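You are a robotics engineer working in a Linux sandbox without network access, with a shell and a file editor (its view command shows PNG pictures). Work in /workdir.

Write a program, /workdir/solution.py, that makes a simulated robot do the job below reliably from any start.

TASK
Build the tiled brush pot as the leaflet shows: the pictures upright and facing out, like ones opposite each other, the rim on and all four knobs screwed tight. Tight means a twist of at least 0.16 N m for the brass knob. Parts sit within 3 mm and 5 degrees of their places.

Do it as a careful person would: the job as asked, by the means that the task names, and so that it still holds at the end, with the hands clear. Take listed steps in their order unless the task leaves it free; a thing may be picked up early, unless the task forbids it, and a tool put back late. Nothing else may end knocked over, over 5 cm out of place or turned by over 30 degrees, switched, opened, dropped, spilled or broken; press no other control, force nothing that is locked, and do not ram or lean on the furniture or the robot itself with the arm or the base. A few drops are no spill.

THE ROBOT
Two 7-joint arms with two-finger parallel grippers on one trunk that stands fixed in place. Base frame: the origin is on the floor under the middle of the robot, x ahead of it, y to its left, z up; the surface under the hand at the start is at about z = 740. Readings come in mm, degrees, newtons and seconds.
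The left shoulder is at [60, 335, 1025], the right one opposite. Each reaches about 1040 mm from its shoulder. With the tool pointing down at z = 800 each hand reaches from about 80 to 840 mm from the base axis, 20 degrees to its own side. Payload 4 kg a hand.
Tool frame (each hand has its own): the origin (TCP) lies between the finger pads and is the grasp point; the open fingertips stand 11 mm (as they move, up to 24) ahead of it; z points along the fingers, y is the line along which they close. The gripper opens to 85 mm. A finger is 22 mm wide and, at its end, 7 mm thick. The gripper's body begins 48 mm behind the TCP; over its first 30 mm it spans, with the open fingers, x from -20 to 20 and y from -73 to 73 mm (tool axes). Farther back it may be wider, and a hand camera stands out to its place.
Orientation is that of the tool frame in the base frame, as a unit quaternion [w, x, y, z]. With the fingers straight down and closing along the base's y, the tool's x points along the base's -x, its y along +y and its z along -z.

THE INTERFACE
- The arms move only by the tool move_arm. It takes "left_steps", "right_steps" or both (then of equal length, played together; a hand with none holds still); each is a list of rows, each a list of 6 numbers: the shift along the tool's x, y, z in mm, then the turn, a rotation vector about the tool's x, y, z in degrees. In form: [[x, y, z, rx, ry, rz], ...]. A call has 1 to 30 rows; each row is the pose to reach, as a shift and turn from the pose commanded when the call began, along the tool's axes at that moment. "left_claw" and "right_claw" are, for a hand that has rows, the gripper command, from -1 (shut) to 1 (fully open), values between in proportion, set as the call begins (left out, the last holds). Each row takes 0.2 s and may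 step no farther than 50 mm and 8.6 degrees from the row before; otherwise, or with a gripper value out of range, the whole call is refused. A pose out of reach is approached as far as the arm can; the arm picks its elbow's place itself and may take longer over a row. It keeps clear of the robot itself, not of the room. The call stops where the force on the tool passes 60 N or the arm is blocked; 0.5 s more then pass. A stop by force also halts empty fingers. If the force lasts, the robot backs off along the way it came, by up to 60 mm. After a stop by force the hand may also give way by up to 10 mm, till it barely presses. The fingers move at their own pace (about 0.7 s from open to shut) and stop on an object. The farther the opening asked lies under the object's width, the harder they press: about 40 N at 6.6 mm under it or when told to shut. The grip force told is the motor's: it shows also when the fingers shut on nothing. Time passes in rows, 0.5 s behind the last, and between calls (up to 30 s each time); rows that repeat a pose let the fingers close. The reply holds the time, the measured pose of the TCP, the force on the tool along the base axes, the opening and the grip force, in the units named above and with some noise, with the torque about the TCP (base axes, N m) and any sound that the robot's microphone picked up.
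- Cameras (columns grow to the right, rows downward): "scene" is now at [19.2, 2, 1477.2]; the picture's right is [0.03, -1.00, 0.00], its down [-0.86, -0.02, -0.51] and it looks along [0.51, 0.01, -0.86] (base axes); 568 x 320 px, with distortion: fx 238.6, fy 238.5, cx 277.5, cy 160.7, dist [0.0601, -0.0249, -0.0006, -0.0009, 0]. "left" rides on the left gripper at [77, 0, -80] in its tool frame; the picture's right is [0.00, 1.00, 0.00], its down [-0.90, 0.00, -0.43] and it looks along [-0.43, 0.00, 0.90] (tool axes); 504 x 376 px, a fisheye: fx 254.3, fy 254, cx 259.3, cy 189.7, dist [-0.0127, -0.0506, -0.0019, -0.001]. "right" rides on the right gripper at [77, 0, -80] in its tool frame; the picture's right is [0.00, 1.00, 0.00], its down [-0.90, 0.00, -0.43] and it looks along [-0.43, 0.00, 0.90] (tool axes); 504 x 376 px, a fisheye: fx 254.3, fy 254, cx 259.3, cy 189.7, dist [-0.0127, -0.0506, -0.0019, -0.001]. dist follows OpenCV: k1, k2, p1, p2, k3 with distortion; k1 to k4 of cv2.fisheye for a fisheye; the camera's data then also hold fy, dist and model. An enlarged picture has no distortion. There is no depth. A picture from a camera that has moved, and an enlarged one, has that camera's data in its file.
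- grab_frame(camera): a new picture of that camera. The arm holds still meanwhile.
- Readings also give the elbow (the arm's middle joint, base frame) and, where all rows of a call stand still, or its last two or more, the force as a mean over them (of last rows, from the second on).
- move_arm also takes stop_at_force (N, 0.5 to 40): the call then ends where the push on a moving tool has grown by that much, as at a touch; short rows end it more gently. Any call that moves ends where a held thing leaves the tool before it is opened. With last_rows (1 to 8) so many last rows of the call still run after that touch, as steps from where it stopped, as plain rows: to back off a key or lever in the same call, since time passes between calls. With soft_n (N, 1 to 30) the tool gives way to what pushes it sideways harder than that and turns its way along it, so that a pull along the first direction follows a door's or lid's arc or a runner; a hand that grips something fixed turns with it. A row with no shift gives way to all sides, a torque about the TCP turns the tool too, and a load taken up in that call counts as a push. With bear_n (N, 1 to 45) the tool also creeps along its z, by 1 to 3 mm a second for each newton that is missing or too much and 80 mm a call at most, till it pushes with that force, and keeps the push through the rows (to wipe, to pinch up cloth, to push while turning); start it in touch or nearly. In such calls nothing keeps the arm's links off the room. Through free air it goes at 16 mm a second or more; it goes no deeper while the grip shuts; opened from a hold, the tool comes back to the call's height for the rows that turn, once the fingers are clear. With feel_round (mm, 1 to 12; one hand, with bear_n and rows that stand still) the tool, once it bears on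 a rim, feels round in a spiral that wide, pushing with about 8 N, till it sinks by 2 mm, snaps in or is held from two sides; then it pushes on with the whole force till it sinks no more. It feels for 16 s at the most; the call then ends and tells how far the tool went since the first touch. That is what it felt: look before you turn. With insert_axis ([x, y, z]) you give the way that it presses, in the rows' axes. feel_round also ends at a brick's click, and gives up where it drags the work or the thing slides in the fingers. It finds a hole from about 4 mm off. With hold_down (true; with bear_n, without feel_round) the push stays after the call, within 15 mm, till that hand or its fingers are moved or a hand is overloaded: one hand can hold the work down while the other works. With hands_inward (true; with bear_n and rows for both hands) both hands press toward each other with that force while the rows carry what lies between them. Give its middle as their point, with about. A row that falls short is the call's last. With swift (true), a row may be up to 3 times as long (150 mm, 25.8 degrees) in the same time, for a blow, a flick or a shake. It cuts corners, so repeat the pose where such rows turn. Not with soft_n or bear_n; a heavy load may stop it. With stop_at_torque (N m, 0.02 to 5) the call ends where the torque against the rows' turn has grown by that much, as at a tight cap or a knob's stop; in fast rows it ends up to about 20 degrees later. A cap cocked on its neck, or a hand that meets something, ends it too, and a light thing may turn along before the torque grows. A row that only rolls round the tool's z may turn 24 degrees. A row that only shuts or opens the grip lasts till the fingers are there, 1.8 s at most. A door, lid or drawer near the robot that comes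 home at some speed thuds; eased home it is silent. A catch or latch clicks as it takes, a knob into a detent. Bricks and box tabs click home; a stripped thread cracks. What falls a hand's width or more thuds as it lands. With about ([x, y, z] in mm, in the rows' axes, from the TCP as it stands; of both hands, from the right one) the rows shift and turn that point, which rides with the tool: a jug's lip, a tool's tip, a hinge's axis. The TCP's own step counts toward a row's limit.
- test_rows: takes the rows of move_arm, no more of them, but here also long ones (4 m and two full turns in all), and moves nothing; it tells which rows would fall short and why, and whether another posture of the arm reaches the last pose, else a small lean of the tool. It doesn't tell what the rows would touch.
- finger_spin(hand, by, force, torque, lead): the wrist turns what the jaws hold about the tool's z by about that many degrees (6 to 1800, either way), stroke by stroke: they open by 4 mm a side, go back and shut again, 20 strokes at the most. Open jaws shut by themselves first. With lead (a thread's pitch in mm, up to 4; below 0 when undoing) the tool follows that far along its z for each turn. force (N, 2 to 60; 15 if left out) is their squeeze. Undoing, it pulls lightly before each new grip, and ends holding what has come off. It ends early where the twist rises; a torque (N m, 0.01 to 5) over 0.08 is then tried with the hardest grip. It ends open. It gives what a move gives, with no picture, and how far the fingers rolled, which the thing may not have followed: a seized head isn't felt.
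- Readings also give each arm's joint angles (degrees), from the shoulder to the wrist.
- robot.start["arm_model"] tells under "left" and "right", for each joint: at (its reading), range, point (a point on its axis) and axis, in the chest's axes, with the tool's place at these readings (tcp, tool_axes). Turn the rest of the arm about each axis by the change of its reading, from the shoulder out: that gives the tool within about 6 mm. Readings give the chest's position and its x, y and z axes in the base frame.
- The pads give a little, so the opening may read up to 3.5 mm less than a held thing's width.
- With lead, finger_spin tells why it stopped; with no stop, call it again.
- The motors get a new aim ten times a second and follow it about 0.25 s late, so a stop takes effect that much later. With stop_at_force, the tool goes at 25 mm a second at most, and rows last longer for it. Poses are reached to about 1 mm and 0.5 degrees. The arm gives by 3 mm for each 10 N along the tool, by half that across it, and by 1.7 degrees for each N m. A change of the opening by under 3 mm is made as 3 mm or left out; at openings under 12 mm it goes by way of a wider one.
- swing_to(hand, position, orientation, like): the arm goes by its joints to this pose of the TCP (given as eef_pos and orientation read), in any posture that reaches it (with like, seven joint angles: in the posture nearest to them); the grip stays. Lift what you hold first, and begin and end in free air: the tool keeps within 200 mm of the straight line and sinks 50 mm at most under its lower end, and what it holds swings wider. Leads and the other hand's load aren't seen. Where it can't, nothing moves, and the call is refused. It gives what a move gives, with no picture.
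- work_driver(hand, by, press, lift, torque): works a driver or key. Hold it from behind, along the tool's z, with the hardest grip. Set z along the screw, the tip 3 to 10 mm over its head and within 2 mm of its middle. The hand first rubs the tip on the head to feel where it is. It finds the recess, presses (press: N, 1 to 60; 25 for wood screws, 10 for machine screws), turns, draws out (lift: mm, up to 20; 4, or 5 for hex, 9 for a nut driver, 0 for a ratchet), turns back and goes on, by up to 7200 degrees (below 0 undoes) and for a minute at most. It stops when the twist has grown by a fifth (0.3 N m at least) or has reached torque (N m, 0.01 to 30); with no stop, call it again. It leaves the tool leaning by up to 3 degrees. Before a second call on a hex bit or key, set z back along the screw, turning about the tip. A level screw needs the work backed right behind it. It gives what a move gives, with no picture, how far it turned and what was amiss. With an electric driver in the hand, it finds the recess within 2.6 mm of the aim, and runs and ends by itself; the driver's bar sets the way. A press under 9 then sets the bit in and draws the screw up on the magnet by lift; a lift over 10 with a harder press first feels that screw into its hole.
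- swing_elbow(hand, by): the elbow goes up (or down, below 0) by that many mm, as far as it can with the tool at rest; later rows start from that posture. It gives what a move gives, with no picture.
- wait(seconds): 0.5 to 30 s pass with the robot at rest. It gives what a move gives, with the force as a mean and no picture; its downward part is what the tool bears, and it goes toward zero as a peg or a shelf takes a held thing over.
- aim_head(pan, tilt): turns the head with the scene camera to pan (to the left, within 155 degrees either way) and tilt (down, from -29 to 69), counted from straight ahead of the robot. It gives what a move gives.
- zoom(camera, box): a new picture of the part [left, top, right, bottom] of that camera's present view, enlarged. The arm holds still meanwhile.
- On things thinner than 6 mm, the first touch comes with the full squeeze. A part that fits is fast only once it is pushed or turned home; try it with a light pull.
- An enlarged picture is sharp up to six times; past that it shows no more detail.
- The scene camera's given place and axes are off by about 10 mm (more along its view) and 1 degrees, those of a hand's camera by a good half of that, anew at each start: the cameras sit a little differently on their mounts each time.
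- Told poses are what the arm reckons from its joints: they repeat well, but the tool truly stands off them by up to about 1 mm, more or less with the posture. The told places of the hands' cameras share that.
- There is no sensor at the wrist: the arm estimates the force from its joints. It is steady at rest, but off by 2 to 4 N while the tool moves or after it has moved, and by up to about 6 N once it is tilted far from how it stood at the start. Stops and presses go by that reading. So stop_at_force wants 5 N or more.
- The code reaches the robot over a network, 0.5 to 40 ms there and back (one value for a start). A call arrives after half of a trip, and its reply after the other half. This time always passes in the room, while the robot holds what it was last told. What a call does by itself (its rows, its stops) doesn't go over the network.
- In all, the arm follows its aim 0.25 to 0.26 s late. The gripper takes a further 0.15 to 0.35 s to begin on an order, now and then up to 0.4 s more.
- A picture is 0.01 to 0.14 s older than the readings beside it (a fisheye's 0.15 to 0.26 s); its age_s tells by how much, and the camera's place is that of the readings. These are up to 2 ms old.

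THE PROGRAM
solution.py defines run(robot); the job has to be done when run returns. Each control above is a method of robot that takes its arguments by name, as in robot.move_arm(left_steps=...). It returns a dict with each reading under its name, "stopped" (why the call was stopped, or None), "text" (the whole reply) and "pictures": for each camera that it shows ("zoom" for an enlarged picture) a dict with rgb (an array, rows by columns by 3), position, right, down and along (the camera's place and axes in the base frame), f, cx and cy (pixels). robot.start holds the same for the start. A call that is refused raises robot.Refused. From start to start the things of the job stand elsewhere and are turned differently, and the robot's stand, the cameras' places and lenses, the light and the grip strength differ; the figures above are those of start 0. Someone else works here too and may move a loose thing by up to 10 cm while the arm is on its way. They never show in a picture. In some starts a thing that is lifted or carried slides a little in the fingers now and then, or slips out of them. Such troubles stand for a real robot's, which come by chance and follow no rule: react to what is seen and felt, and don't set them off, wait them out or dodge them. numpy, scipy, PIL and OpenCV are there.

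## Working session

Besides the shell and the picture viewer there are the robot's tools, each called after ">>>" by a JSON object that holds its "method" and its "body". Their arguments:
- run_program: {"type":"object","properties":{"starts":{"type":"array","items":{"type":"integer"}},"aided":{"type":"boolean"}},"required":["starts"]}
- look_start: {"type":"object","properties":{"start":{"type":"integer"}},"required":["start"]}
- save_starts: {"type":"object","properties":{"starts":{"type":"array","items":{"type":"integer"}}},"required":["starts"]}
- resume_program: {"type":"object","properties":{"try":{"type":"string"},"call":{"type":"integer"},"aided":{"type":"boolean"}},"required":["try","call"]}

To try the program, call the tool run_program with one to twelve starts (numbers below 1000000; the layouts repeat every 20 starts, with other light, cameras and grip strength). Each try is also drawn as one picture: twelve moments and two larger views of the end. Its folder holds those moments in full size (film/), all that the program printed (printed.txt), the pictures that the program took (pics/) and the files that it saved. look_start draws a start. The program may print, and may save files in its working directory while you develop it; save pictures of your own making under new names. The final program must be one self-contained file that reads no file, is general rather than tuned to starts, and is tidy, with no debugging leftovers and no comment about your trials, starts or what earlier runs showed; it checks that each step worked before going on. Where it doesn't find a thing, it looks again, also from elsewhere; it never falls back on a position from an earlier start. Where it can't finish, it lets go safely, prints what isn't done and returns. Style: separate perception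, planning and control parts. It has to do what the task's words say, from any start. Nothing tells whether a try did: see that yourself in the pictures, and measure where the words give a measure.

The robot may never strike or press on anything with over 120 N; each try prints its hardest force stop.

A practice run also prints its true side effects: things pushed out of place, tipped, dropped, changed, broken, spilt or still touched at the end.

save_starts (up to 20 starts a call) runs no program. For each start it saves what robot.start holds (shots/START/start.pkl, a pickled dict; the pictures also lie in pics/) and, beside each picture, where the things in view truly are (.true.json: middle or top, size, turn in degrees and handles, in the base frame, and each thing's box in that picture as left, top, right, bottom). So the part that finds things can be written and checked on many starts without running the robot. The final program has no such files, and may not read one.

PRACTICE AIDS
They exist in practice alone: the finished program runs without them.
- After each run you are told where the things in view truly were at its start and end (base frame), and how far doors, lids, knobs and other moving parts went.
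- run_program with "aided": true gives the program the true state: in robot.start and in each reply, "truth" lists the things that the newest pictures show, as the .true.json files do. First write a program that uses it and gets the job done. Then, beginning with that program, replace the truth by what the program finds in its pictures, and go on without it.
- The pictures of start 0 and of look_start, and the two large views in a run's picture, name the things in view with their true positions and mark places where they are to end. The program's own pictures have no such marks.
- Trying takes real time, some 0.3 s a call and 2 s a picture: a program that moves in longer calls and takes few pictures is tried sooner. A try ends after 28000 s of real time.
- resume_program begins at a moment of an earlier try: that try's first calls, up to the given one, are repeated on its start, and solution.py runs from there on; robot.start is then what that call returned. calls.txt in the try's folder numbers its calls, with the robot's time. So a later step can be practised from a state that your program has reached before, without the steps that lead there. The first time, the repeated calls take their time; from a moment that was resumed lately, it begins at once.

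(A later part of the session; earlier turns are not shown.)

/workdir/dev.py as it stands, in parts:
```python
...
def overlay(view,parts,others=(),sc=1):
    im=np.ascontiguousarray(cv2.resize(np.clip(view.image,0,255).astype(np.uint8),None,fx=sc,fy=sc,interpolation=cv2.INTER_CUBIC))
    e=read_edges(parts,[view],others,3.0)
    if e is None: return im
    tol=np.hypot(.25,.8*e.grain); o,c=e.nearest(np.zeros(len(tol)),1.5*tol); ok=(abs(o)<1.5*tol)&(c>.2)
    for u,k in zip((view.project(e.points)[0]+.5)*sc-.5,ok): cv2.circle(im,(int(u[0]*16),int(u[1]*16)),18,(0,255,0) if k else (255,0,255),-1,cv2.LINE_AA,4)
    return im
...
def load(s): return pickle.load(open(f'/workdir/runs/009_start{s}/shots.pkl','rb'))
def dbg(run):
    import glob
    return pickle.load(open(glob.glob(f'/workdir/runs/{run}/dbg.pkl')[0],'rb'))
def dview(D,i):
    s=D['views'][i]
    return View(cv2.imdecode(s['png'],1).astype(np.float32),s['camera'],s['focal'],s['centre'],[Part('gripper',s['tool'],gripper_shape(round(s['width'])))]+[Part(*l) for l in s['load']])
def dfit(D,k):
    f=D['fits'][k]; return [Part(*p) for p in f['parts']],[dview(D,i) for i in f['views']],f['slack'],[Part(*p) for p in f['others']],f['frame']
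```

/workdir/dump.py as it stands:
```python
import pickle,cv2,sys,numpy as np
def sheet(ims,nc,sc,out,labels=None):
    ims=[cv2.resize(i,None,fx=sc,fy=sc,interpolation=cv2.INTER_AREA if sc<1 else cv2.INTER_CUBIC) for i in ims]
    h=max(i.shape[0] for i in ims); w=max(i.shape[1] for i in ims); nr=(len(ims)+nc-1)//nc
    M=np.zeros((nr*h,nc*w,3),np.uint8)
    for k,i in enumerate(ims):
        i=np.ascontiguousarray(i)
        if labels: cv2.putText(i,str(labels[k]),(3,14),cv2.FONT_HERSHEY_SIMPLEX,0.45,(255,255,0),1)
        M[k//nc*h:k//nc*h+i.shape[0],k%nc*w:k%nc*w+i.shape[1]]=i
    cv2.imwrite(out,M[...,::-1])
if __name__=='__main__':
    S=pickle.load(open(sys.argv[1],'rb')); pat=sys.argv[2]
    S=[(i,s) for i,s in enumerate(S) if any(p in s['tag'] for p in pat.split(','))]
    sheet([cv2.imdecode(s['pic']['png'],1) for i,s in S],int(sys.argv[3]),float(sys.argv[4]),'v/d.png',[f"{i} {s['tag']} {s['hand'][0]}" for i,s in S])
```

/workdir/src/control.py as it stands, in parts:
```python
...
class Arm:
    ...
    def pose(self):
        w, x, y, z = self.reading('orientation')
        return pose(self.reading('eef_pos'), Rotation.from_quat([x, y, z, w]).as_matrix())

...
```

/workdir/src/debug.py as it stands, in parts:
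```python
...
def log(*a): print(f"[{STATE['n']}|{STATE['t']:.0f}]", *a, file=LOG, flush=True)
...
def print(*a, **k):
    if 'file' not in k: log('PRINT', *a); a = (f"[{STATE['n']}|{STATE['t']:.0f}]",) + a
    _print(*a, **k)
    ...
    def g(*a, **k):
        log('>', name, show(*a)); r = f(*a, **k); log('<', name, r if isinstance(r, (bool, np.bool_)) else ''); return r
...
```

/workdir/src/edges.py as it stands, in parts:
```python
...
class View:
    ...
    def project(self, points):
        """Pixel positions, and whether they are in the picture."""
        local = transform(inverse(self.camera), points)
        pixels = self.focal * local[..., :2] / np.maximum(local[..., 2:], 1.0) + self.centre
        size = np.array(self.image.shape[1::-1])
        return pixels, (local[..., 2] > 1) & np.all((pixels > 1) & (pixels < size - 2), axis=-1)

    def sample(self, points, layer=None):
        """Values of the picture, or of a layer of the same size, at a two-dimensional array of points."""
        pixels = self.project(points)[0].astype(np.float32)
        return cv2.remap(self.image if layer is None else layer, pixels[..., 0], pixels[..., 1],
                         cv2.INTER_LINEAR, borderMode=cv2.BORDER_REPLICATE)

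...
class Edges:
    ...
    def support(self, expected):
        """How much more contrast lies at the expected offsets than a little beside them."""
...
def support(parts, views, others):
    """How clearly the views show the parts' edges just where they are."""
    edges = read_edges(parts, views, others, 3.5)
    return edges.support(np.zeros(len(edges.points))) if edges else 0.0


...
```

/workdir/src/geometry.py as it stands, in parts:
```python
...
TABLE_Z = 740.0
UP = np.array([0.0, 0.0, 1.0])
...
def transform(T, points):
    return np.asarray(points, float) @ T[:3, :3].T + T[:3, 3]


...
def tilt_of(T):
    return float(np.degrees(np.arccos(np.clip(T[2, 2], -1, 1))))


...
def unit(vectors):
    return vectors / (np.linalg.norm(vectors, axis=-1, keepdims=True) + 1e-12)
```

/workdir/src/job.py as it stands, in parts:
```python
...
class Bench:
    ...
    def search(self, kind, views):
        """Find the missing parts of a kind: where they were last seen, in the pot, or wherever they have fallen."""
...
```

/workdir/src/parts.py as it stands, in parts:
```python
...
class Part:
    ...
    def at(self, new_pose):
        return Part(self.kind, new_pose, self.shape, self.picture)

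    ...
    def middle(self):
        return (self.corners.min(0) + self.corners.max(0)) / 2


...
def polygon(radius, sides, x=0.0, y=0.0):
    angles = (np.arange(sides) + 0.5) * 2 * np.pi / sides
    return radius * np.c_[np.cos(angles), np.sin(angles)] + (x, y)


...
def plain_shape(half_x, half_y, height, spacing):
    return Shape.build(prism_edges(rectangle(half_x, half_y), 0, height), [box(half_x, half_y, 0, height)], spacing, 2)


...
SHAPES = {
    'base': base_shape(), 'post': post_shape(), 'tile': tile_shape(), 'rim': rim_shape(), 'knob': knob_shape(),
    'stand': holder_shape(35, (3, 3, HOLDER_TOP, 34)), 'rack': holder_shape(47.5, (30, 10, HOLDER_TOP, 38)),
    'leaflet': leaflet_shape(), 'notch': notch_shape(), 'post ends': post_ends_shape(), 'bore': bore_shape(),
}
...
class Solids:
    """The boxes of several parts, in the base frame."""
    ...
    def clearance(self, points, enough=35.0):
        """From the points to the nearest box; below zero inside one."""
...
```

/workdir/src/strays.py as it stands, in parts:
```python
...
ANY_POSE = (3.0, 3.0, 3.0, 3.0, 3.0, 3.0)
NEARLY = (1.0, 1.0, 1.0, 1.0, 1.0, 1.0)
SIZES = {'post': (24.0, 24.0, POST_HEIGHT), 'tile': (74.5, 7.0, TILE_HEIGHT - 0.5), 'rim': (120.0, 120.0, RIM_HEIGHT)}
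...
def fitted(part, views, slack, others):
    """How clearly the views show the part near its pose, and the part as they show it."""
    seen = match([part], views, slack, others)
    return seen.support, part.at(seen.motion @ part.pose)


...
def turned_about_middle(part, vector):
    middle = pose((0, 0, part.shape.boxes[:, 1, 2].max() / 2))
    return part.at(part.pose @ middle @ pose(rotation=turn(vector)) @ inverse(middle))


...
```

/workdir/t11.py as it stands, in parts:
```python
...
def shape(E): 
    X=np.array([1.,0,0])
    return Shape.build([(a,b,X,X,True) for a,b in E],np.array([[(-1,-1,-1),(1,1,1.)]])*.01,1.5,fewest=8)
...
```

```bash
cd /workdir && cat t28.py t30.py ev.sh lg.sh sv.py; ls runs | tail -30
```

```text
from dev import *
import re,collections
def cases(run):
    D=dbg(run); last=None; out=[]
    for l in open(f'runs/{run}/log.txt'):
        m=re.search(r'fit#(\d+) ',l)
        if m: last=int(m.group(1))
        if ' REC ' in l and 'REC None' not in l:
            f=D['fits'][last]; k,p=f['parts'][0]
            out.append((l[:90],Part(k,f['motion']@p),[Part(*o) for o in f['others']]))
    return out
if __name__=='__main__':
  for run,i in (('027_start40',0),('027_start46',2),('027_start49',7),('027_start43',4)):
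    l,part,others=cases(run)[i]; print(run,l,[ (o.kind,o.pose[:2,3].round(),round(yaw_of(o.pose))) for o in others if o.kind in('leaflet','base')])
    t=time.time(); G=list(slanting_grasps(part)); print(len(G),'grasps',time.time()-t)
    W=Solids([part,*others]); S=Solids(others); c=collections.Counter()
    for cost,w,g in G:
        pick=part.pose@g
        ok=[np.isfinite(strain(h,pick)+strain(h,backed(pick,APPROACH))) for h in SIDES]
        c[(any(ok),np.isfinite(tightness(pick,w,W)),np.isfinite(tightness(pick,w,S)))]+=1
    print('(reach, free incl part, free)',dict(c))
    t=time.time(); print(len(list(itertools.islice(plan_regrips(part,others,lambda:0),3))),time.time()-t)
from dev import *
K=pickle.load(open('v/knobs.pkl','rb')); ims=[]; lab=[]
for c in K:
    W=[dview(c,i) for i in range(len(c['views']))]; known=[Part(*k) for k in c['known']]; t=c['t']; t0=time.time()
    cl,p=recognise_knob(Part('knob',pose(np.array(t['centre'])+(2,-2,-8))),W,known)
    print(c['s'],len(W),t['centre'],f"s{cl:.2f}",p.middle-t['centre'],f"tilt {tilt_of(p.pose):.1f}/{t['tilt']}",f'{time.time()-t0:.1f}s',flush=True)
    for v in W:
        u=v.project(p.middle[None])[0][0].astype(int); r=int(16*v.focal/np.linalg.norm(p.middle-v.eye))+4
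        im=np.clip(v.image,0,255).astype(np.uint8); im=cv2.copyMakeBorder(im,200,200,200,200,0)[u[1]+200-r:u[1]+200+r,u[0]+200-r:u[0]+200+r]
        ims.append(cv2.resize(im,(200,200),interpolation=cv2.INTER_CUBIC)); lab.append(f"{t['tilt']}")
    while len(ims)%3: ims.append(ims[-1]*0); lab.append('')
sheet(ims,9,0.8,'v/d.png',lab)
#!/bin/bash
grep -v "fit#" runs/$1/log.txt | grep "TAG\|PRINT\|set_right\|put_down\|REC\|GAP.*False\|> pick\|test_rows\|swing_" | cut -c1-${2:-200}
#!/bin/bash
# short log: no fits
grep -v "fit#" runs/$1/log.txt | sed -n "${2:-1},${3:-\$}p" | cut -c1-${4:-210}
from dev import *
D=dbg(sys.argv[1]); ims=[]; lab=[]
for a in sys.argv[4:]:
    if a[0]=='f':
        k=int(a[1:]); P,V,_,O,_=dfit(D,k); M=D['fits'][k]['motion']
        ims.append(overlay(V[0],[p.at(M@p.pose) for p in P],O))
    else: ims.append(cv2.imdecode(D['views'][int(a)]['png'],1))
    lab.append(a)
sheet(ims,int(sys.argv[2]),float(sys.argv[3]),'v/d.png',lab)
016_start37
017_start36
018_start36
019_start36
020_start35
021_start35
022_start0
023_start0
024_start20
024_start21
024_start22
024_start23
024_start24
024_start25
024_start32
024_start33
024_start34
024_start35
024_start36
024_start37
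025_start21
026_start21
027_start40
027_start43
027_start46
027_start49
028_start41
028_start45
028_start50
028_start56
```

```bash
cd /workdir && ./ev.sh runs/028_start50 200 2>&1 | head -80
```

```text
grep: runs/runs/028_start50/log.txt: No such file or directory
```

```bash
cd /workdir && ./ev.sh 028_start50 200 2>&1 | head -80; cat src/exp5.py; cat dev.py
```

```text
[60|97] > pick ('right', 'knob', array([ 604.3, -519.6,  739.2]), 0, 'tilt', 0)
[72|118] TAG drop knob [600.4 -86.9 830.8]
[74|120] PRINT dropped
[102|176] REC knob None [ 645.1 -176.2  750.1] tilt 1 [36, 37, 38] | truth ('brass knob', [646.0, -176.0, 750.0], 180, -11.0)
[102|176] PRINT RECOVERED knob
[102|176] > pick ('right', 'tile', array([ 473.3, -198.5,  752.3]), 1, 'tilt', 0)
[114|197] TAG drop tile [ 498.5 -459.5  875.3]
[116|200] PRINT dropped
[150|261] REC None [51, 52, 53] | truth ('tall fish tile', [473.0, -198.0, 802.0], 0, -104.0)
[156|270] REC None [54, 55, 56] | truth ('tall fish tile', [473.0, -198.0, 802.0], 0, -104.0)
[162|285] REC tile None [490.8  60.4 751.2] tilt 93 [57, 58, 59] | truth ('tall fish tile', [473.0, -198.0, 802.0], 0, -104.0)
[162|285] > set_right tile None [490.8  60.4 751.2] tilt 93
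[164|292] < set_right False
[164|292] PRINT no way
[181|315] > set_right tile None [490.8  60.4 751.2] tilt 93
[182|324] < set_right False
[182|324] PRINT no way
[199|347] > set_right tile None [490.8  60.4 751.2] tilt 93
[201|359]       swing_ r 0 {} [ 419.5 -540.5 1085.1] F [-0.3 -0.8 -1.3] w 30.1 g 0.0 j [-36  14  -7  82   1  83 138] Mz -0.01  
[202|359]    ! test_rows ['every row is in reach']
[204|367] PRINT the left arm did not arrive: out of reach
[204|367] PRINT FAILED tile
import random
def _run(robot):
    B = Builder(robot); b = B.bench
    b.take_stock()
    rnd = random.Random(int(abs(b.base.pose[0, 3]) * 100))
    def drop(arm, place, seat):
        kind = arm.load.kind
        spots = [s for c, s in free_spots(b.things()) if c < 1.5 and 470 < s[0] < 650 and abs(s[1] - SIDES[arm.hand] * 150) < 330] or [s for c, s in sorted(free_spots(b.things()), key=lambda o: o[0])][:5]
        for _ in range(200):
            spot = rnd.choice(spots)
            tool = tool_pose(spot + UP * rnd.uniform(*dict(knob=(70, 110), post=(150, 190), tile=(150, 190), rim=(100, 140))[kind]), rnd.uniform(0, 360), rnd.choice([-1, 1]) * rnd.uniform(25, 50))
            if strain(arm.hand, tool) < 1 and room(tool, arm.body, Solids(b.things())) > 25 and transform(tool, arm.body)[:, 2].min() > TABLE_Z + 15: break
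        b.go(arm, tool)
        log('TAG drop', kind, arm.carried()[0].middle)
        arm.release(HANDLING[kind].opening); arm.send([arm.pose] * 4)
        raise Mishap('dropped')
    B.mount = drop
    for kind, picture in (('knob', None), ('tile', 'fish'), ('knob', None), ('post', None), ('knob', None), ('tile', 'flower')):
        try:
            B.do_step(kind, picture, [0, 1, 2, 3]); B.do_step(kind, picture, [0, 1, 2, 3])
        except Mishap as m: print(m)
        doubt = True
        for _ in range(8):
            try:
                if doubt: B.free_hands(); b.take_stock(); doubt = False
                bad = [p for p in b.loose if p.kind == kind and (tilt_of(p.pose) >= 5 or kind == 'tile' and not p.picture)]
                if not bad and not b.missing(kind): print('RECOVERED', kind); break
                if not bad: raise Mishap('missing')
                if not B.set_right(bad[0]): raise Mishap('no way')
            except Mishap as m:
                print(m); doubt = True; B.setbacks += 1
                if B.setbacks > 2: print('FAILED', kind); return
        else: print('FAILED', kind); return
        B.setbacks = 0
import pickle,sys,time,json,os
for m in ('geometry','parts','edges','survey','strays','planning','regrip'):
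    if os.path.exists(f'/workdir/src/{m}.py'): exec(compile(open(f'/workdir/src/{m}.py').read(),m,'exec'))
from dump import sheet
np.set_printoptions(precision=2,suppress=True,linewidth=160)
def mkview(s,err=np.eye(4)):
    p=s['pic']; R=np.c_[p['right'],p['down'],p['along']]; U,_,V=np.linalg.svd(R)
    return View(cv2.imdecode(p['png'],1).astype(np.float32),pose(p['position'],U@V)@err,p['f'],np.array([p['cx'],p['cy']]),[Part('gripper',s['tool'],gripper_shape(s['width']))])
KIND={'pot base':'base','grooved post':'post','tall fish tile':'tile','tall flower tile':'tile','square rim':'rim','brass knob':'knob','peg stand':'stand','tile rack':'rack'}
def truth_parts(tr): return [Part(KIND[t['name']],upright(*t['centre'][:2],t['foot_top_z'][0],t['yaw'])) for t in tr if t['name'] in KIND]
def overlay(view,parts,others=(),sc=1):
    im=np.ascontiguousarray(cv2.resize(np.clip(view.image,0,255).astype(np.uint8),None,fx=sc,fy=sc,interpolation=cv2.INTER_CUBIC))
    e=read_edges(parts,[view],others,3.0)
    if e is None: return im
    tol=np.hypot(.25,.8*e.grain); o,c=e.nearest(np.zeros(len(tol)),1.5*tol); ok=(abs(o)<1.5*tol)&(c>.2)
    for u,k in zip((view.project(e.points)[0]+.5)*sc-.5,ok): cv2.circle(im,(int(u[0]*16),int(u[1]*16)),18,(0,255,0) if k else (255,0,255),-1,cv2.LINE_AA,4)
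    return im
def moved(parts,m): return [p.at(m.motion@p.pose) for p in parts]
def load(s): return pickle.load(open(f'/workdir/runs/009_start{s}/shots.pkl','rb'))
def dbg(run):
    import glob
    return pickle.load(open(glob.glob(f'/workdir/runs/{run}/dbg.pkl')[0],'rb'))
def dview(D,i):
    s=D['views'][i]
    return View(cv2.imdecode(s['png'],1).astype(np.float32),s['camera'],s['focal'],s['centre'],[Part('gripper',s['tool'],gripper_shape(round(s['width'])))]+[Part(*l) for l in s['load']])
def dfit(D,k):
    f=D['fits'][k]; return [Part(*p) for p in f['parts']],[dview(D,i) for i in f['views']],f['slack'],[Part(*p) for p in f['others']],f['frame']
```

```bash
cd /workdir && python sv.py 028_start50 3 0.8 36 37 38 57 58 59 && grep -n "fit#" runs/028_start50/log.txt | grep "v36x3" | cut -c1-170 | tail -12
```

```text
216:[102|176]   fit#116 <genexpr> knobx1 v36x3 s0.19 n513 d[ 0.1  0.3 -3.7] r[14.5 22.6 -0.2] 
217:[102|176]   fit#117 <genexpr> knobx1 v36x3 s0.17 n530 d[ 0.9  0.1 -2. ] r[-13.9  12.1   1.1] 
218:[102|176]   fit#118 <genexpr> knobx1 v36x3 s0.11 n557 d[ 1.2  0.  -0.6] r[6.1 1.1 0.4] 
219:[102|176]   fit#119 <genexpr> knobx1 v36x3 s0.04 n502 d[-0.4  0.1 -1.6] r[-11.    2.5   3.9] 
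220:[102|176]   fit#120 <genexpr> knobx1 v36x3 s0.12 n527 d[-1.2 -0.3  0.1] r[12.   2.   2.4] 
221:[102|176]   fit#121 <genexpr> knobx1 v36x3 s0.20 n513 d[-0.1  0.3 -3.1] r[ 1.4  1.5 -1.5] 
222:[102|176]   fit#122 <genexpr> knobx1 v36x3 s0.30 n311 d[ 0.   0.  -0.1] r[ 0.1 -0.3  0.4] 
223:[102|176]   fit#123 <genexpr> knobx1 v36x3 s0.27 n314 d[ 0.1  0.1 -0.2] r[-0.5 -0.1  2.3] 
224:[102|176]   fit#124 <genexpr> knobx1 v36x3 s0.29 n325 d[ 0.   0.1 -0.2] r[-0.1  0.2 -2.1] 
225:[102|176]   fit#125 <genexpr> knobx1 v36x3 s0.26 n513 d[-0.   0.  -1.1] r[ 0.  -0.1  0.4] 
226:[102|176]   fit#126 <genexpr> knobx1 v36x3 s0.25 n528 d[ 0.   0.1 -1.2] r[ 0.1  0.1 -2. ] 
227:[102|176]   fit#127 <genexpr> knobx1 v36x3 s0.25 n518 d[ 0.1  0.1 -1.2] r[-0.1 -0.7  4. ] 
```

View /workdir/v/d.png

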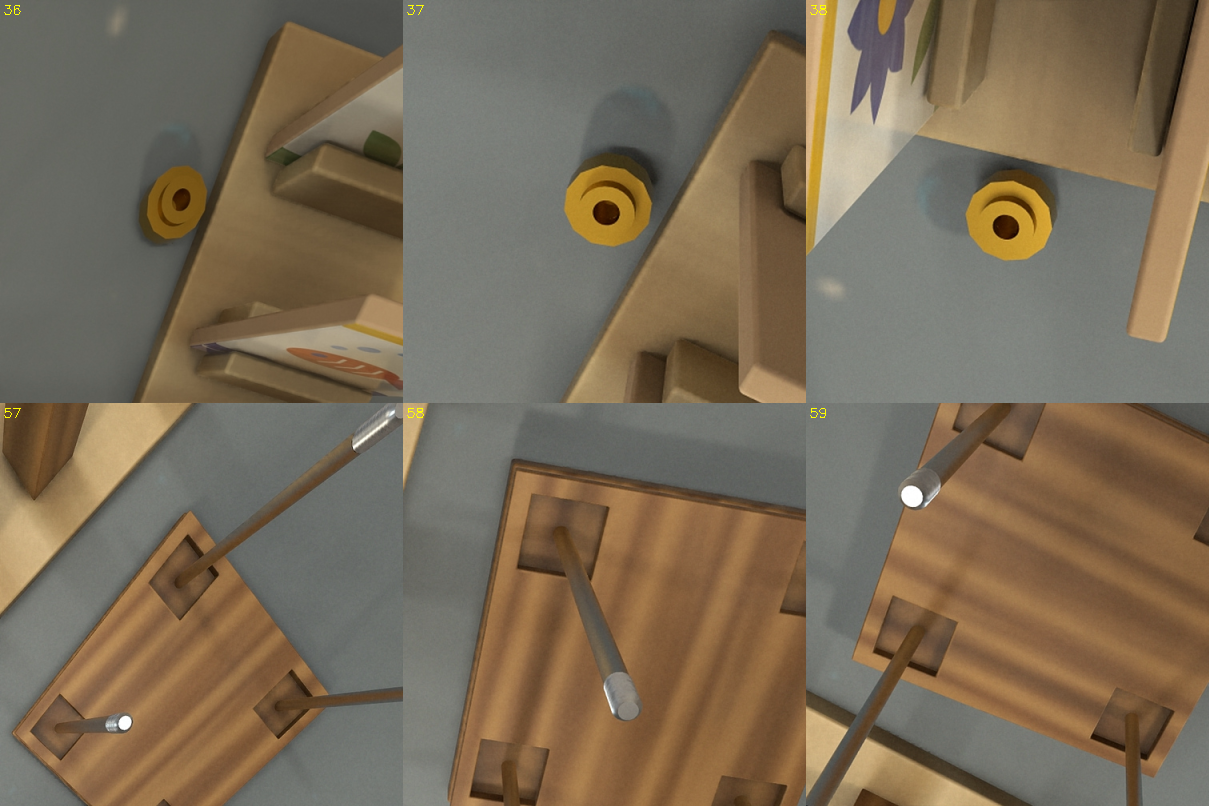

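```bash
cd /workdir && cat > t34.py <<'E'
from dev import *
D=dbg('028_start50')
ims=[];lab=[]
for k in (122,125):
    P,V,_,O,_=dfit(D,k); M=D['fits'][k]['motion']; p=P[0].at(M@P[0].pose)
    print(k,p.middle,tilt_of(p.pose),support([p],V,O),support([Part('knob',p.pose,SHAPES['bore'])],V,O))
    for v in V:
        u=v.project(p.middle[None])[0][0].astype(int)
        im=overlay(v,[p,Part('knob',p.pose,SHAPES['bore'])],O,3)
        ims.append(im[u[1]*3-240:u[1]*3+240,u[0]*3-240:u[0]*3+240]); lab.append(str(k))
sheet(ims,3,0.85,'v/d.png',lab)
E
python t34.py
```

```text
122 [ 645.14 -176.19  750.14] 0.9485748523516311 0.29271415540132656 0.0
125 [ 645.12 -176.19  749.13] 179.16564327130706 0.25409964612689195 0.20175055598702996
```

View /workdir/v/d.png

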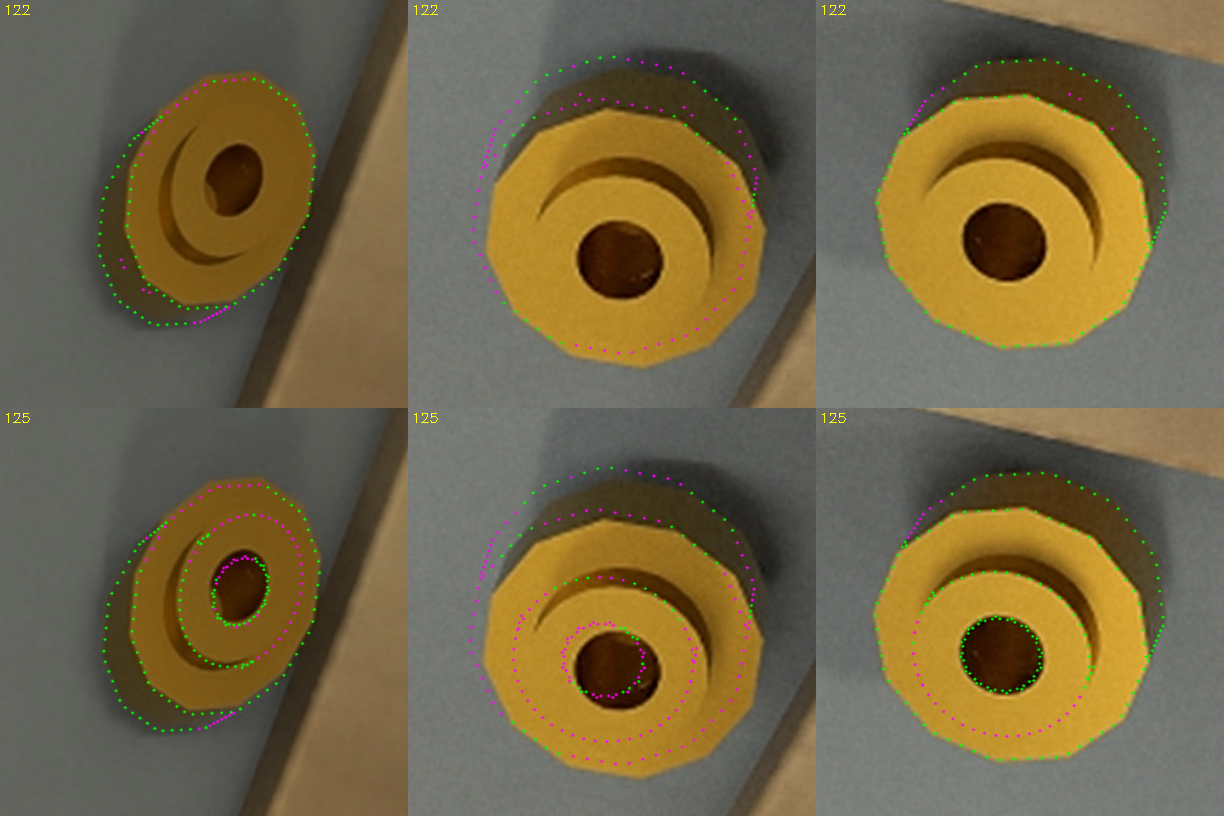

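```bash
cd /workdir && cat > t35.py <<'E'
from dev import *
import re,glob
C=[]
for f in sorted(glob.glob('runs/02*/dbg.pkl'))+sorted(glob.glob('runs/01[7-9]*/dbg.pkl')):
    run=f.split('/')[1]; D=dbg(run); first=None; last=None
    for l in open(f'runs/{run}/log.txt'):
        if '> examine' in l: first=None; on=True
        m=re.search(r'fit#(\d+) ',l)
        if m:
            last=int(m.group(1)); first=last if first is None else first
        if ' REC ' in l and first is not None:
            F=D['fits'][first]; ids=eval(re.search(r'(\[[\d, ]*\]) \| truth',l).group(1))
            C.append(dict(run=run,line=l.strip(),guess=F['parts'][0],views=[D['views'][i] for i in ids],known=F['others']))
pickle.dump(C,open('v/recs.pkl','wb')); print(len(C))
for c in C: print(c['run'],c['line'][:170])
E
python t35.py
```

```text
68
024_start21 [188|306] REC post None [ 355.6 -105.5  752.6] tilt 90 [63, 64, 65] | truth ('grooved post', [355.0, -105.0, 752.0], 90, -17.0)
024_start22 [304|465] REC rim None [713.6 291.4 746.1] tilt 0 [75, 76, 77] | truth ('square rim', [713.0, 292.0, 746.0], 0, -87.0)
024_start22 [725|1557] REC knob None [ 662.  -223.8  750.6] tilt 88 [123, 124, 125] | truth ('brass knob', [661.0, -223.0, 750.0], 88, -109.0)
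024_start23 [249|371] REC tile flower [452.2 128.3 806.3] tilt 0 [62, 63, 64] | truth ('tall flower tile', [453.0, 128.0, 807.0], 0, -179.0)
024_start25 [450|863] REC knob None [ 626.4 -379.5  748.7] tilt 2 [92, 93, 94] | truth ('brass knob', [626.0, -382.0, 749.0], 0, 135.0)
024_start33 [218|352] REC post None [619.6 102.1 752.2] tilt 90 [72, 73, 74] | truth ('grooved post', [619.0, 101.0, 752.0], 90, 103.0)
024_start35 [248|374] REC tile flower [545.5  68.3 806.9] tilt 2 [61, 62, 63] | truth ('tall flower tile', [547.0, 72.0, 807.0], 0, 177.0)
026_start21 [70|368] REC post None [ 588.7 -149.   804.3] tilt 0 [29, 30, 31] | truth ('grooved post', [588.0, -148.0, 804.0], 0, 110.0)
026_start21 [76|381] REC post None [ 504.1 -180.   804.2] tilt 0 [32, 33, 34] | truth ('grooved post', [503.0, -179.0, 804.0], 0, 20.0)
026_start21 [83|403] REC post None [ 356.3 -106.9  752.7] tilt 90 [35, 36, 37] | truth ('grooved post', [355.0, -105.0, 752.0], 90, -17.0)
026_start21 [118|463] REC post None [716.5 -37.2 792.1] tilt 0 [41, 42, 43] | truth ('grooved post', [716.0, -36.0, 792.0], 0, 144.0)
027_start40 [330|498] REC tile flower [463.2 -98.3 777.2] tilt 90 [92, 93, 94] | truth ('tall flower tile', [464.0, -98.0, 777.0], 90, -170.0)
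027_start43 [330|493] REC tile flower [ 594.1 -234.8  781.8] tilt 89 [92, 93, 94] | truth ('tall flower tile', [596.0, -234.0, 781.0], 90, -88.0)
027_start43 [363|549] REC tile flower [ 545.2 -425.4  743.6] tilt 89 [98, 99, 100] | truth ('tall flower tile', [546.0, -425.0, 743.0], 90, 35.0)
027_start43 [410|622] REC None [118, 119, 120] | truth ('tall flower tile', [497.0, -385.0, 743.0], 90, 34.0)
027_start43 [416|640] REC tile flower [ 495.3 -385.3  743.3] tilt 89 [121, 122, 123] | truth ('tall flower tile', [497.0, -385.0, 743.0], 90, 34.0)
027_start43 [447|699] REC tile flower [ 486.8 -424.9  790.1] tilt 0 [127, 128, 129] | truth ('tall flower tile', [488.0, -424.0, 790.0], 0, -42.0)
027_start43 [582|902] REC knob None [ 781.4 -154.   748.1] tilt 2 [158, 159, 160] | truth ('brass knob', [783.0, -153.0, 749.0], 0, 165.0)
027_start43 [675|1052] REC knob None [661.7 -40.5 749.4] tilt 1 [184, 185, 186] | truth ('brass knob', [663.0, -40.0, 749.0], 0, 162.0)
027_start46 [265|408] REC None [72, 73, 74] | truth ('tall flower tile', [505.0, 92.0, 805.0], 18, -35.0)
027_start46 [271|419] REC None [75, 76, 77] | truth ('tall flower tile', [505.0, 92.0, 805.0], 18, -35.0)
027_start46 [277|432] REC tile None [ 606.8 -148.2  797.6] tilt 1 [78, 79, 80] | truth ('tall flower tile', [608.0, -149.0, 802.0], 0, -99.0)
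027_start46 [310|482] REC tile flower [ 488.8 -315.   789.7] tilt 0 [84, 85, 86] | truth ('tall flower tile', [491.0, -316.0, 790.0], 0, -117.0)
027_start46 [354|556] REC tile flower [503.   92.2 805.7] tilt 18 [104, 105, 106] | truth ('tall flower tile', [505.0, 92.0, 805.0], 18, -35.0)
027_start49 [336|476] REC tile flower [429.5  13.1 790.1] tilt 0 [75, 76, 77] | truth ('tall flower tile', [428.0, 13.0, 790.0], 0, -136.0)
027_start49 [392|569] REC tile flower [508.4 -58.4 807.2] tilt 0 [91, 92, 93] | truth ('tall flower tile', [509.0, -58.0, 807.0], 0, -162.0)
027_start49 [430|645] REC rim None [429.2 316.8 746.8] tilt 0 [103, 104, 105] | truth ('square rim', [428.0, 317.0, 746.0], 0, 15.0)
027_start49 [470|719] REC None [116, 117, 118] | truth ('square rim', [503.0, -103.0, 879.0], 15, 19.0)
027_start49 [478|731] REC rim None [ 503.1 -103.3  878.8] tilt 15 [119, 120, 121] | truth ('square rim', [503.0, -103.0, 879.0], 15, 19.0)
027_start49 [513|790] REC rim None [430.8 234.7 746.7] tilt 0 [125, 126, 127] | truth ('square rim', [430.0, 235.0, 746.0], 0, 57.0)
027_start49 [553|860] REC rim None [427.6 232.1 746.6] tilt 0 [138, 139, 140] | truth ('square rim', [427.0, 232.0, 746.0], 0, 57.0)
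027_start49 [619|971] REC knob None [ 758.2 -480.6  748.7] tilt 1 [156, 157, 158] | truth ('brass knob', [757.0, -481.0, 749.0], 0, 38.0)
027_start49 [718|1124] REC None [181, 182, 183] | truth ('brass knob', [551.0, -43.0, 884.0], 0, -53.0)
027_start49 [736|1159] REC knob None [ 804.9 -435.9  749.8] tilt 46 [188, 189, 190] | truth ('brass knob', [803.0, -436.0, 751.0], 47, -2.0)
028_start41 [101|180] REC knob None [713.5  91.4 750.4] tilt 88 [36, 37, 38] | truth ('brass knob', [712.0, 92.0, 750.0], 88, 78.0)
028_start45 [102|182] REC knob None [672.6  49.8 748.8] tilt 1 [36, 37, 38] | truth ('brass knob', [673.0, 50.0, 749.0], 0, 177.0)
028_start45 [151|289] REC tile fish [472.5 168.  750.1] tilt 90 [51, 52, 53] | truth ('tall fish tile', [475.0, 169.0, 750.0], 90, 96.0)
028_start45 [182|343] REC tile fish [604.1 400.6 789.9] tilt 0 [57, 58, 59] | truth ('tall fish tile', [604.0, 400.0, 790.0], 0, -174.0)
028_start45 [224|422] REC None [70, 71, 72] | truth ('brass knob', [451.0, 189.0, 751.0], 47, -55.0)
028_start45 [230|434] REC knob None [449.8 188.8 751. ] tilt 47 [73, 74, 75] | truth ('brass knob', [451.0, 189.0, 751.0], 47, -55.0)
028_start45 [261|488] REC knob None [662.3 289.8 749.5] tilt 3 [79, 80, 81] | truth ('brass knob', [662.0, 289.0, 749.0], 0, -17.0)
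028_start45 [308|580] REC post None [498.2 106.5 752.4] tilt 90 [94, 95, 96] | truth ('grooved post', [498.0, 106.0, 752.0], 90, 104.0)
028_start45 [339|633] REC post None [547.1 179.4 751.7] tilt 90 [100, 101, 102] | truth ('grooved post', [547.0, 179.0, 752.0], 90, 117.0)
028_start45 [369|688] REC post None [545.7 180.2 792.5] tilt 0 [106, 107, 108] | truth ('grooved post', [546.0, 180.0, 792.0], 0, -168.0)
028_start45 [415|788] REC knob None [ 417.9 -431.2  749.9] tilt 88 [119, 120, 121] | truth ('brass knob', [419.0, -432.0, 750.0], 88, 45.0)
028_start45 [450|864] REC knob None [ 430.  -479.8  748.9] tilt 1 [125, 126, 127] | truth ('brass knob', [431.0, -480.0, 749.0], 0, 163.0)
028_start45 [498|947] REC None [142, 143, 144] | truth ('tall flower tile', [488.0, -305.0, 802.0], 0, -89.0)
028_start45 [504|959] REC None [145, 146, 147] | truth ('tall flower tile', [488.0, -305.0, 802.0], 0, -89.0)
028_start45 [512|978] REC tile None [ 701.2 -576.2  743.2] tilt 89 [148, 149, 150] | truth ('tall flower tile', [702.0, -576.0, 743.0], 90, -68.0)
028_start45 [545|1035] REC tile flower [ 720.1 -479.2  789.9] tilt 0 [154, 155, 156] | truth ('tall flower tile', [721.0, -479.0, 790.0], 0, 18.0)
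028_start50 [102|176] REC knob None [ 645.1 -176.2  750.1] tilt 1 [36, 37, 38] | truth ('brass knob', [646.0, -176.0, 750.0], 180, -11.0)
028_start50 [150|261] REC None [51, 52, 53] | truth ('tall fish tile', [473.0, -198.0, 802.0], 0, -104.0)
028_start50 [156|270] REC None [54, 55, 56] | truth ('tall fish tile', [473.0, -198.0, 802.0], 0, -104.0)
028_start50 [162|285] REC tile None [490.8  60.4 751.2] tilt 93 [57, 58, 59] | truth ('tall fish tile', [473.0, -198.0, 802.0], 0, -104.0)
028_start56 [105|199] REC knob None [666.6 498.8 750. ] tilt 179 [36, 37, 38] | truth ('brass knob', [667.0, 499.0, 749.0], 180, 171.0)
028_start56 [136|258] REC knob None [607.8 398.2 750.5] tilt 88 [42, 43, 44] | truth ('brass knob', [608.0, 398.0, 750.0], 88, 137.0)
028_start56 [168|311] REC knob None [604.2 399.6 749.2] tilt 1 [48, 49, 50] | truth ('brass knob', [604.0, 400.0, 749.0], 0, 117.0)
028_start56 [222|424] REC None [63, 64, 65] | truth ('tall flower tile', [554.0, -159.0, 802.0], 0, -60.0)
028_start56 [228|434] REC None [66, 67, 68] | truth ('tall flower tile', [554.0, -159.0, 802.0], 0, -60.0)
028_start56 [237|456] REC tile fish [ 551.8 -402.1  789.7] tilt 0 [69, 70, 71] | truth ('tall fish tile', [551.0, -402.0, 790.0], 0, 20.0)
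028_start56 [285|553] REC knob None [642.8 223.7 751.4] tilt 126 [82, 83, 84] | truth ('brass knob', [641.0, 225.0, 750.0], 126, -113.0)
028_start56 [317|607] REC knob None [661.6 290.7 751. ] tilt 88 [88, 89, 90] | truth ('brass knob', [661.0, 291.0, 750.0], 88, -48.0)
028_start56 [348|659] REC knob None [661.8 289.2 748.6] tilt 1 [94, 95, 96] | truth ('brass knob', [662.0, 290.0, 749.0], 0, 13.0)
028_start56 [394|750] REC None [109, 110, 111] | truth ('grooved post', [426.0, 243.0, 804.0], 0, -97.0)
028_start56 [403|770] REC None [112, 113, 114] | truth ('grooved post', [426.0, 243.0, 804.0], 0, -97.0)
028_start56 [422|808] REC None [119, 120, 121] | truth ('grooved post', [426.0, 243.0, 804.0], 0, -97.0)
028_start56 [430|822] REC None [122, 123, 124] | truth ('grooved post', [426.0, 243.0, 804.0], 0, -97.0)
028_start56 [441|844] REC None [125, 126, 127] | truth ('grooved post', [426.0, 243.0, 804.0], 0, -97.0)
```

```bash
cd /workdir && cat > t36.py <<'E'
from dev import *
from multiprocessing import Pool
C=pickle.load(open('v/recs.pkl','rb'))
def dark(knob,views,others):
    rings=transform(knob.pose,np.array([np.c_[polygon(r,12),np.zeros(12)] for r in (1.2,5.2)]))
    out=[]
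    for v in views:
        if unit(v.eye-knob.middle)@knob.pose[:3,2]<-0.3:
            t=np.log(v.sample(rings).mean(2)+4); out.append(np.median(t[1])-np.median(t[0]))
    return np.array(out)
def job(c):
    W=[dview(c,i) for i in range(len(c['views']))]; known=[Part(*k) for k in c['known']]
    kind,P=c['guess']
    if not W: return ''
    if kind=='knob': g=Part('knob',P); g=Part('knob',pose(g.middle-UP*9.5))
    else:
        s=SIZES[kind]; g=Part(kind,P,plain_shape(s[0]/2,s[1]/2,s[2],4.0)); g=fitted(g,W,ANY_POSE,known)[1]
    cl,p={'post': recognise_post, 'tile': recognise_tile, 'rim': recognise_rim,'knob': recognise_knob}[kind](g,W,known)
    per=np.array([fitted(p,[v],NEARLY,known)[0] for v in W])
    inside=min(Solids(known).clearance(transform(p.pose,p.shape.points)),transform(p.pose,p.shape.points)[:,2].min()-TABLE_Z)
    ex=f"dark {dark(p,W,known)} flip {dark(turned_about_middle(p,(180,0,0)),W,known)}" if kind=='knob' else ''
    return f"{c['run'][2:]} {kind} {'NONE' if 'REC None' in c['line'] else '    '} s{cl:.2f} per{per} in{inside:.1f} {p.middle.round()} t{tilt_of(p.pose):.0f} | {c['line'].split('truth')[1][-38:]} {ex}"
with Pool(os.cpu_count()) as P:
    for r in P.imap(job,C): print(r,flush=True)
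E
nproc; OMP_NUM_THREADS=1 python t36.py
```

```text
2
4_start21 post      s0.34 per[0.58 0.44 0.8 ] in-0.2 [ 356. -105.  753.] t90 | t', [355.0, -105.0, 752.0], 90, -17.0) 
4_start22 rim      s0.58 per[0.74 0.7  0.78] in0.1 [714. 291. 746.] t0 | rim', [713.0, 292.0, 746.0], 0, -87.0) 
4_start22 knob      s0.30 per[0.56 0.51 0.62] in-0.3 [ 662. -224.  751.] t88 | ', [661.0, -223.0, 750.0], 88, -109.0) dark [] flip [0.13]
4_start23 tile      s0.52 per[0.79 0.7  0.49] in-0.1 [452. 128. 806.] t0 | le', [453.0, 128.0, 807.0], 0, -179.0) 
4_start25 knob      s0.33 per[0.45 0.5  0.36] in-0.7 [ 626. -379.  749.] t2 | ob', [626.0, -382.0, 749.0], 0, 135.0) dark [] flip [-0.26 -0.25 -0.32]
4_start33 post      s0.45 per[0.62 0.53 0.77] in0.2 [620. 102. 752.] t90 | st', [619.0, 101.0, 752.0], 90, 103.0) 
4_start35 tile      s0.49 per[0.32 0.79 0.75] in-2.3 [547.  71. 804.] t1 | tile', [547.0, 72.0, 807.0], 0, 177.0) 
6_start21 post      s0.58 per[0.69 0.65 0.55] in-4.6 [ 589. -149.  804.] t0 | st', [588.0, -148.0, 804.0], 0, 110.0) 
6_start21 post      s0.59 per[0.63 0.51 0.63] in-4.7 [ 504. -180.  804.] t0 | ost', [503.0, -179.0, 804.0], 0, 20.0) 
6_start21 post      s0.60 per[0.44 0.78 0.8 ] in-2.3 [ 356. -107.  753.] t90 | t', [355.0, -105.0, 752.0], 90, -17.0) 
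6_start21 post      s0.63 per[0.74 0.73 0.74] in-0.5 [717. -37. 792.] t0 | ost', [716.0, -36.0, 792.0], 0, 144.0) 
7_start40 tile      s0.38 per[0.65 0.78 0.69] in-0.1 [463. -98. 777.] t90 | e', [464.0, -98.0, 777.0], 90, -170.0) 
7_start43 tile      s0.42 per[0.57 0.63 0.64] in0.6 [ 594. -235.  782.] t89 | e', [596.0, -234.0, 781.0], 90, -88.0) 
7_start43 tile      s0.36 per[0.65 0.44 0.42] in-1.0 [ 545. -425.  744.] t89 | le', [546.0, -425.0, 743.0], 90, 35.0) 
7_start43 tile NONE s0.15 per[0.14 0.29 0.3 ] in-5.1 [ 599. -237.  777.] t92 | le', [497.0, -385.0, 743.0], 90, 34.0) 
7_start43 tile      s0.32 per[0.64 0.41 0.44] in-1.0 [ 495. -385.  743.] t89 | le', [497.0, -385.0, 743.0], 90, 34.0) 
7_start43 tile      s0.52 per[0.7  0.67 0.62] in1.1 [ 487. -425.  790.] t0 | le', [488.0, -424.0, 790.0], 0, -42.0) 
7_start43 knob      s0.35 per[0.53 0.47 0.39] in-1.4 [ 781. -154.  748.] t2 | ob', [783.0, -153.0, 749.0], 0, 165.0) dark [] flip [-0.48 -0.51 -0.54]
7_start43 knob      s0.44 per[0.55 0.49 0.39] in-0.1 [662. -40. 749.] t1 | nob', [663.0, -40.0, 749.0], 0, 162.0) dark [] flip [-0.2  -0.37 -0.71]
7_start46 tile NONE s0.14 per[0.2  0.25 0.11] in-3.1 [547.  81. 807.] t1 | ile', [505.0, 92.0, 805.0], 18, -35.0) 
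7_start46 tile NONE s0.15 per[0.11 0.05 0.44] in-3.4 [463.  87. 807.] t9 | ile', [505.0, 92.0, 805.0], 18, -35.0) 
7_start46 tile      s0.55 per[0.64 0.66 0.63] in-1.9 [ 607. -148.  802.] t1 | le', [608.0, -149.0, 802.0], 0, -99.0) 
7_start46 tile      s0.45 per[0.62 0.48 0.64] in0.7 [ 489. -315.  790.] t0 | e', [491.0, -316.0, 790.0], 0, -117.0) 
7_start46 tile      s0.52 per[0.62 0.52 0.65] in-1.2 [503.  92. 806.] t18 | ile', [505.0, 92.0, 805.0], 18, -35.0) 
7_start49 tile      s0.57 per[0.68 0.63 0.52] in1.0 [429.  13. 790.] t0 | ile', [428.0, 13.0, 790.0], 0, -136.0) 
7_start49 tile      s0.64 per[0.7  0.67 0.63] in-0.9 [508. -58. 807.] t0 | le', [509.0, -58.0, 807.0], 0, -162.0) 
7_start49 rim      s0.56 per[0.67 0.67 0.75] in0.6 [429. 317. 747.] t0 |  rim', [428.0, 317.0, 746.0], 0, 15.0) 
7_start49 rim NONE s0.10 per[0.24 0.06 0.1 ] in-7.4 [640. 543. 770.] t25 | im', [503.0, -103.0, 879.0], 15, 19.0) 
7_start49 rim      s0.65 per[0.8  0.57 0.64] in0.0 [ 503. -103.  879.] t15 | im', [503.0, -103.0, 879.0], 15, 19.0) 
7_start49 rim      s0.66 per[0.67 0.66 0.74] in0.6 [431. 235. 747.] t0 |  rim', [430.0, 235.0, 746.0], 0, 57.0) 
7_start49 rim      s0.60 per[0.67 0.68 0.74] in0.3 [428. 232. 747.] t0 |  rim', [427.0, 232.0, 746.0], 0, 57.0) 
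7_start49 knob      s0.39 per[0.54 0.44 0.49] in-0.6 [ 758. -481.  749.] t1 | nob', [757.0, -481.0, 749.0], 0, 38.0) dark [] flip [ 0.02 -0.44 -0.14]
7_start49 knob NONE s0.14 per[0.03 0.16 0.27] in-2.1 [338. 689. 750.] t104 | nob', [551.0, -43.0, 884.0], 0, -53.0) dark [0.01] flip []
7_start49 knob      s0.50 per[0.52 0.54 0.53] in-1.3 [ 805. -436.  750.] t46 | ob', [803.0, -436.0, 751.0], 47, -2.0) dark [] flip [-0.06 -0.06 -0.07]
8_start41 knob      s0.53 per[0.6  0.55 0.56] in-0.7 [714.  91. 750.] t88 | knob', [712.0, 92.0, 750.0], 88, 78.0) dark [] flip [0.14]
8_start45 knob      s0.30 per[0.4  0.37 0.39] in-0.5 [673.  50. 749.] t4 | knob', [673.0, 50.0, 749.0], 0, 177.0) dark [] flip [-0.65 -0.38 -0.1 ]
8_start45 tile      s0.51 per[0.43 0.69 0.6 ] in-0.6 [472. 168. 750.] t90 | ile', [475.0, 169.0, 750.0], 90, 96.0) 
8_start45 tile      s0.36 per[0.56 0.62 0.52] in0.8 [604. 401. 790.] t0 | le', [604.0, 400.0, 790.0], 0, -174.0) 
8_start45 knob NONE s0.23 per[0.61 0.49 0.61] in-3.0 [450. 189. 751.] t47 | ob', [451.0, 189.0, 751.0], 47, -55.0) dark [] flip [ 0.06 -0.1  -0.09]
8_start45 knob      s0.35 per[0.6 0.6 0.5] in-2.9 [450. 189. 751.] t47 | ob', [451.0, 189.0, 751.0], 47, -55.0) dark [] flip [-0.13  0.04  0.04]
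8_start45 knob      s0.36 per[0.49 0.37 0.39] in-0.2 [662. 290. 749.] t2 | nob', [662.0, 289.0, 749.0], 0, -17.0) dark [] flip [-0.46 -0.88 -0.48]
8_start45 post      s0.37 per[0.78 0.45 0.56] in0.3 [498. 106. 752.] t90 | st', [498.0, 106.0, 752.0], 90, 104.0) 
8_start45 post      s0.40 per[0.53 0.63 0.5 ] in-0.3 [547. 179. 752.] t90 | st', [547.0, 179.0, 752.0], 90, 117.0) 
8_start45 post      s0.33 per[0.72 0.54 0.7 ] in-0.0 [546. 180. 793.] t0 | st', [546.0, 180.0, 792.0], 0, -168.0) 
8_start45 knob      s0.46 per[0.63 0.57 0.59] in-1.2 [ 418. -431.  750.] t88 | ob', [419.0, -432.0, 750.0], 88, 45.0) dark [1.17] flip []
8_start45 knob      s0.30 per[0.55 0.39 0.46] in-0.5 [ 430. -480.  749.] t1 | ob', [431.0, -480.0, 749.0], 0, 163.0) dark [] flip [-0.31 -1.04 -0.09]
8_start45 tile NONE s0.18 per[0.28 0.19 0.12] in0.5 [ 508. -142.  806.] t1 | le', [488.0, -305.0, 802.0], 0, -89.0) 
8_start45 tile NONE s0.10 per[0.21 0.19 0.12] in-4.2 [ 468. -187.  802.] t1 | le', [488.0, -305.0, 802.0], 0, -89.0) 
8_start45 tile      s0.45 per[0.71 0.69 0.45] in-0.8 [ 701. -576.  743.] t89 | e', [702.0, -576.0, 743.0], 90, -68.0) 
8_start45 tile      s0.51 per[0.58 0.71 0.69] in0.8 [ 720. -479.  790.] t0 | ile', [721.0, -479.0, 790.0], 0, 18.0) 
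8_start50 knob      s0.24 per[0.54 0.61 0.59] in-1.0 [ 645. -176.  749.] t179 | ', [646.0, -176.0, 750.0], 180, -11.0) dark [0.85 1.39 1.37] flip []
8_start50 tile NONE s0.14 per[0.22 0.15 0.11] in-5.2 [519.  32. 800.] t0 | e', [473.0, -198.0, 802.0], 0, -104.0) 
8_start50 tile NONE s0.16 per[0.19 0.18 0.12] in-6.3 [473.  74. 798.] t0 | e', [473.0, -198.0, 802.0], 0, -104.0) 
8_start50 tile      s0.45 per[0.   0.44 0.  ] in-8.1 [492.  62. 746.] t93 | e', [473.0, -198.0, 802.0], 0, -104.0) 
8_start56 knob      s0.34 per[0.57 0.56 0.58] in-0.1 [666. 499. 750.] t179 | b', [667.0, 499.0, 749.0], 180, 171.0) dark [0.84 1.59 1.68] flip []
8_start56 knob      s0.34 per[0.53 0.55 0.39] in-0.5 [608. 398. 751.] t88 | ob', [608.0, 398.0, 750.0], 88, 137.0) dark [] flip [0.04]
8_start56 knob      s0.34 per[0.39 0.44 0.37] in-0.2 [604. 400. 749.] t1 | nob', [604.0, 400.0, 749.0], 0, 117.0) dark [] flip [-0.52 -0.3  -0.49]
8_start56 tile NONE s0.24 per[0.18 0.33 0.13] in0.4 [550. 104. 806.] t0 | le', [554.0, -159.0, 802.0], 0, -60.0) 
8_start56 tile NONE s0.13 per[0.19 0.13 0.19] in2.1 [509. 142. 808.] t0 | le', [554.0, -159.0, 802.0], 0, -60.0) 
8_start56 tile      s0.56 per[0.74 0.53 0.58] in0.6 [ 552. -402.  790.] t0 | ile', [551.0, -402.0, 790.0], 0, 20.0) 
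8_start56 knob      s0.36 per[0.61 0.59 0.6 ] in0.1 [643. 224. 752.] t126 | ', [641.0, 225.0, 750.0], 126, -113.0) dark [1.43 1.09] flip []
8_start56 knob      s0.55 per[0.49 0.54 0.71] in-0.1 [662. 291. 751.] t88 | ob', [661.0, 291.0, 750.0], 88, -48.0) dark [1.] flip []
8_start56 knob      s0.39 per[0.58 0.39 0.41] in-0.0 [662. 289. 749.] t2 | knob', [662.0, 290.0, 749.0], 0, 13.0) dark [] flip [-0.18 -0.68 -0.71]
8_start56 post NONE s0.18 per[0.26 0.08 0.3 ] in-8.2 [496.  50. 748.] t89 | ost', [426.0, 243.0, 804.0], 0, -97.0) 
8_start56 post NONE s0.08 per[0.19 0.11 0.05] in-13.9 [464. 217. 740.] t91 | ost', [426.0, 243.0, 804.0], 0, -97.0) 
8_start56 post NONE s0.09 per[0.01 0.25 0.01] in35.0 [ 721. -422.  841.] t113 | ost', [426.0, 243.0, 804.0], 0, -97.0) 
8_start56 post NONE s0.09 per[0.02 0.19 0.  ] in35.0 [ 706. -419.  847.] t68 | ost', [426.0, 243.0, 804.0], 0, -97.0) 
8_start56 post NONE s0.01 per[ 0.03  0.02 -0.  ] in7.7 [843. 384. 796.] t141 | ost', [426.0, 243.0, 804.0], 0, -97.0) 
```

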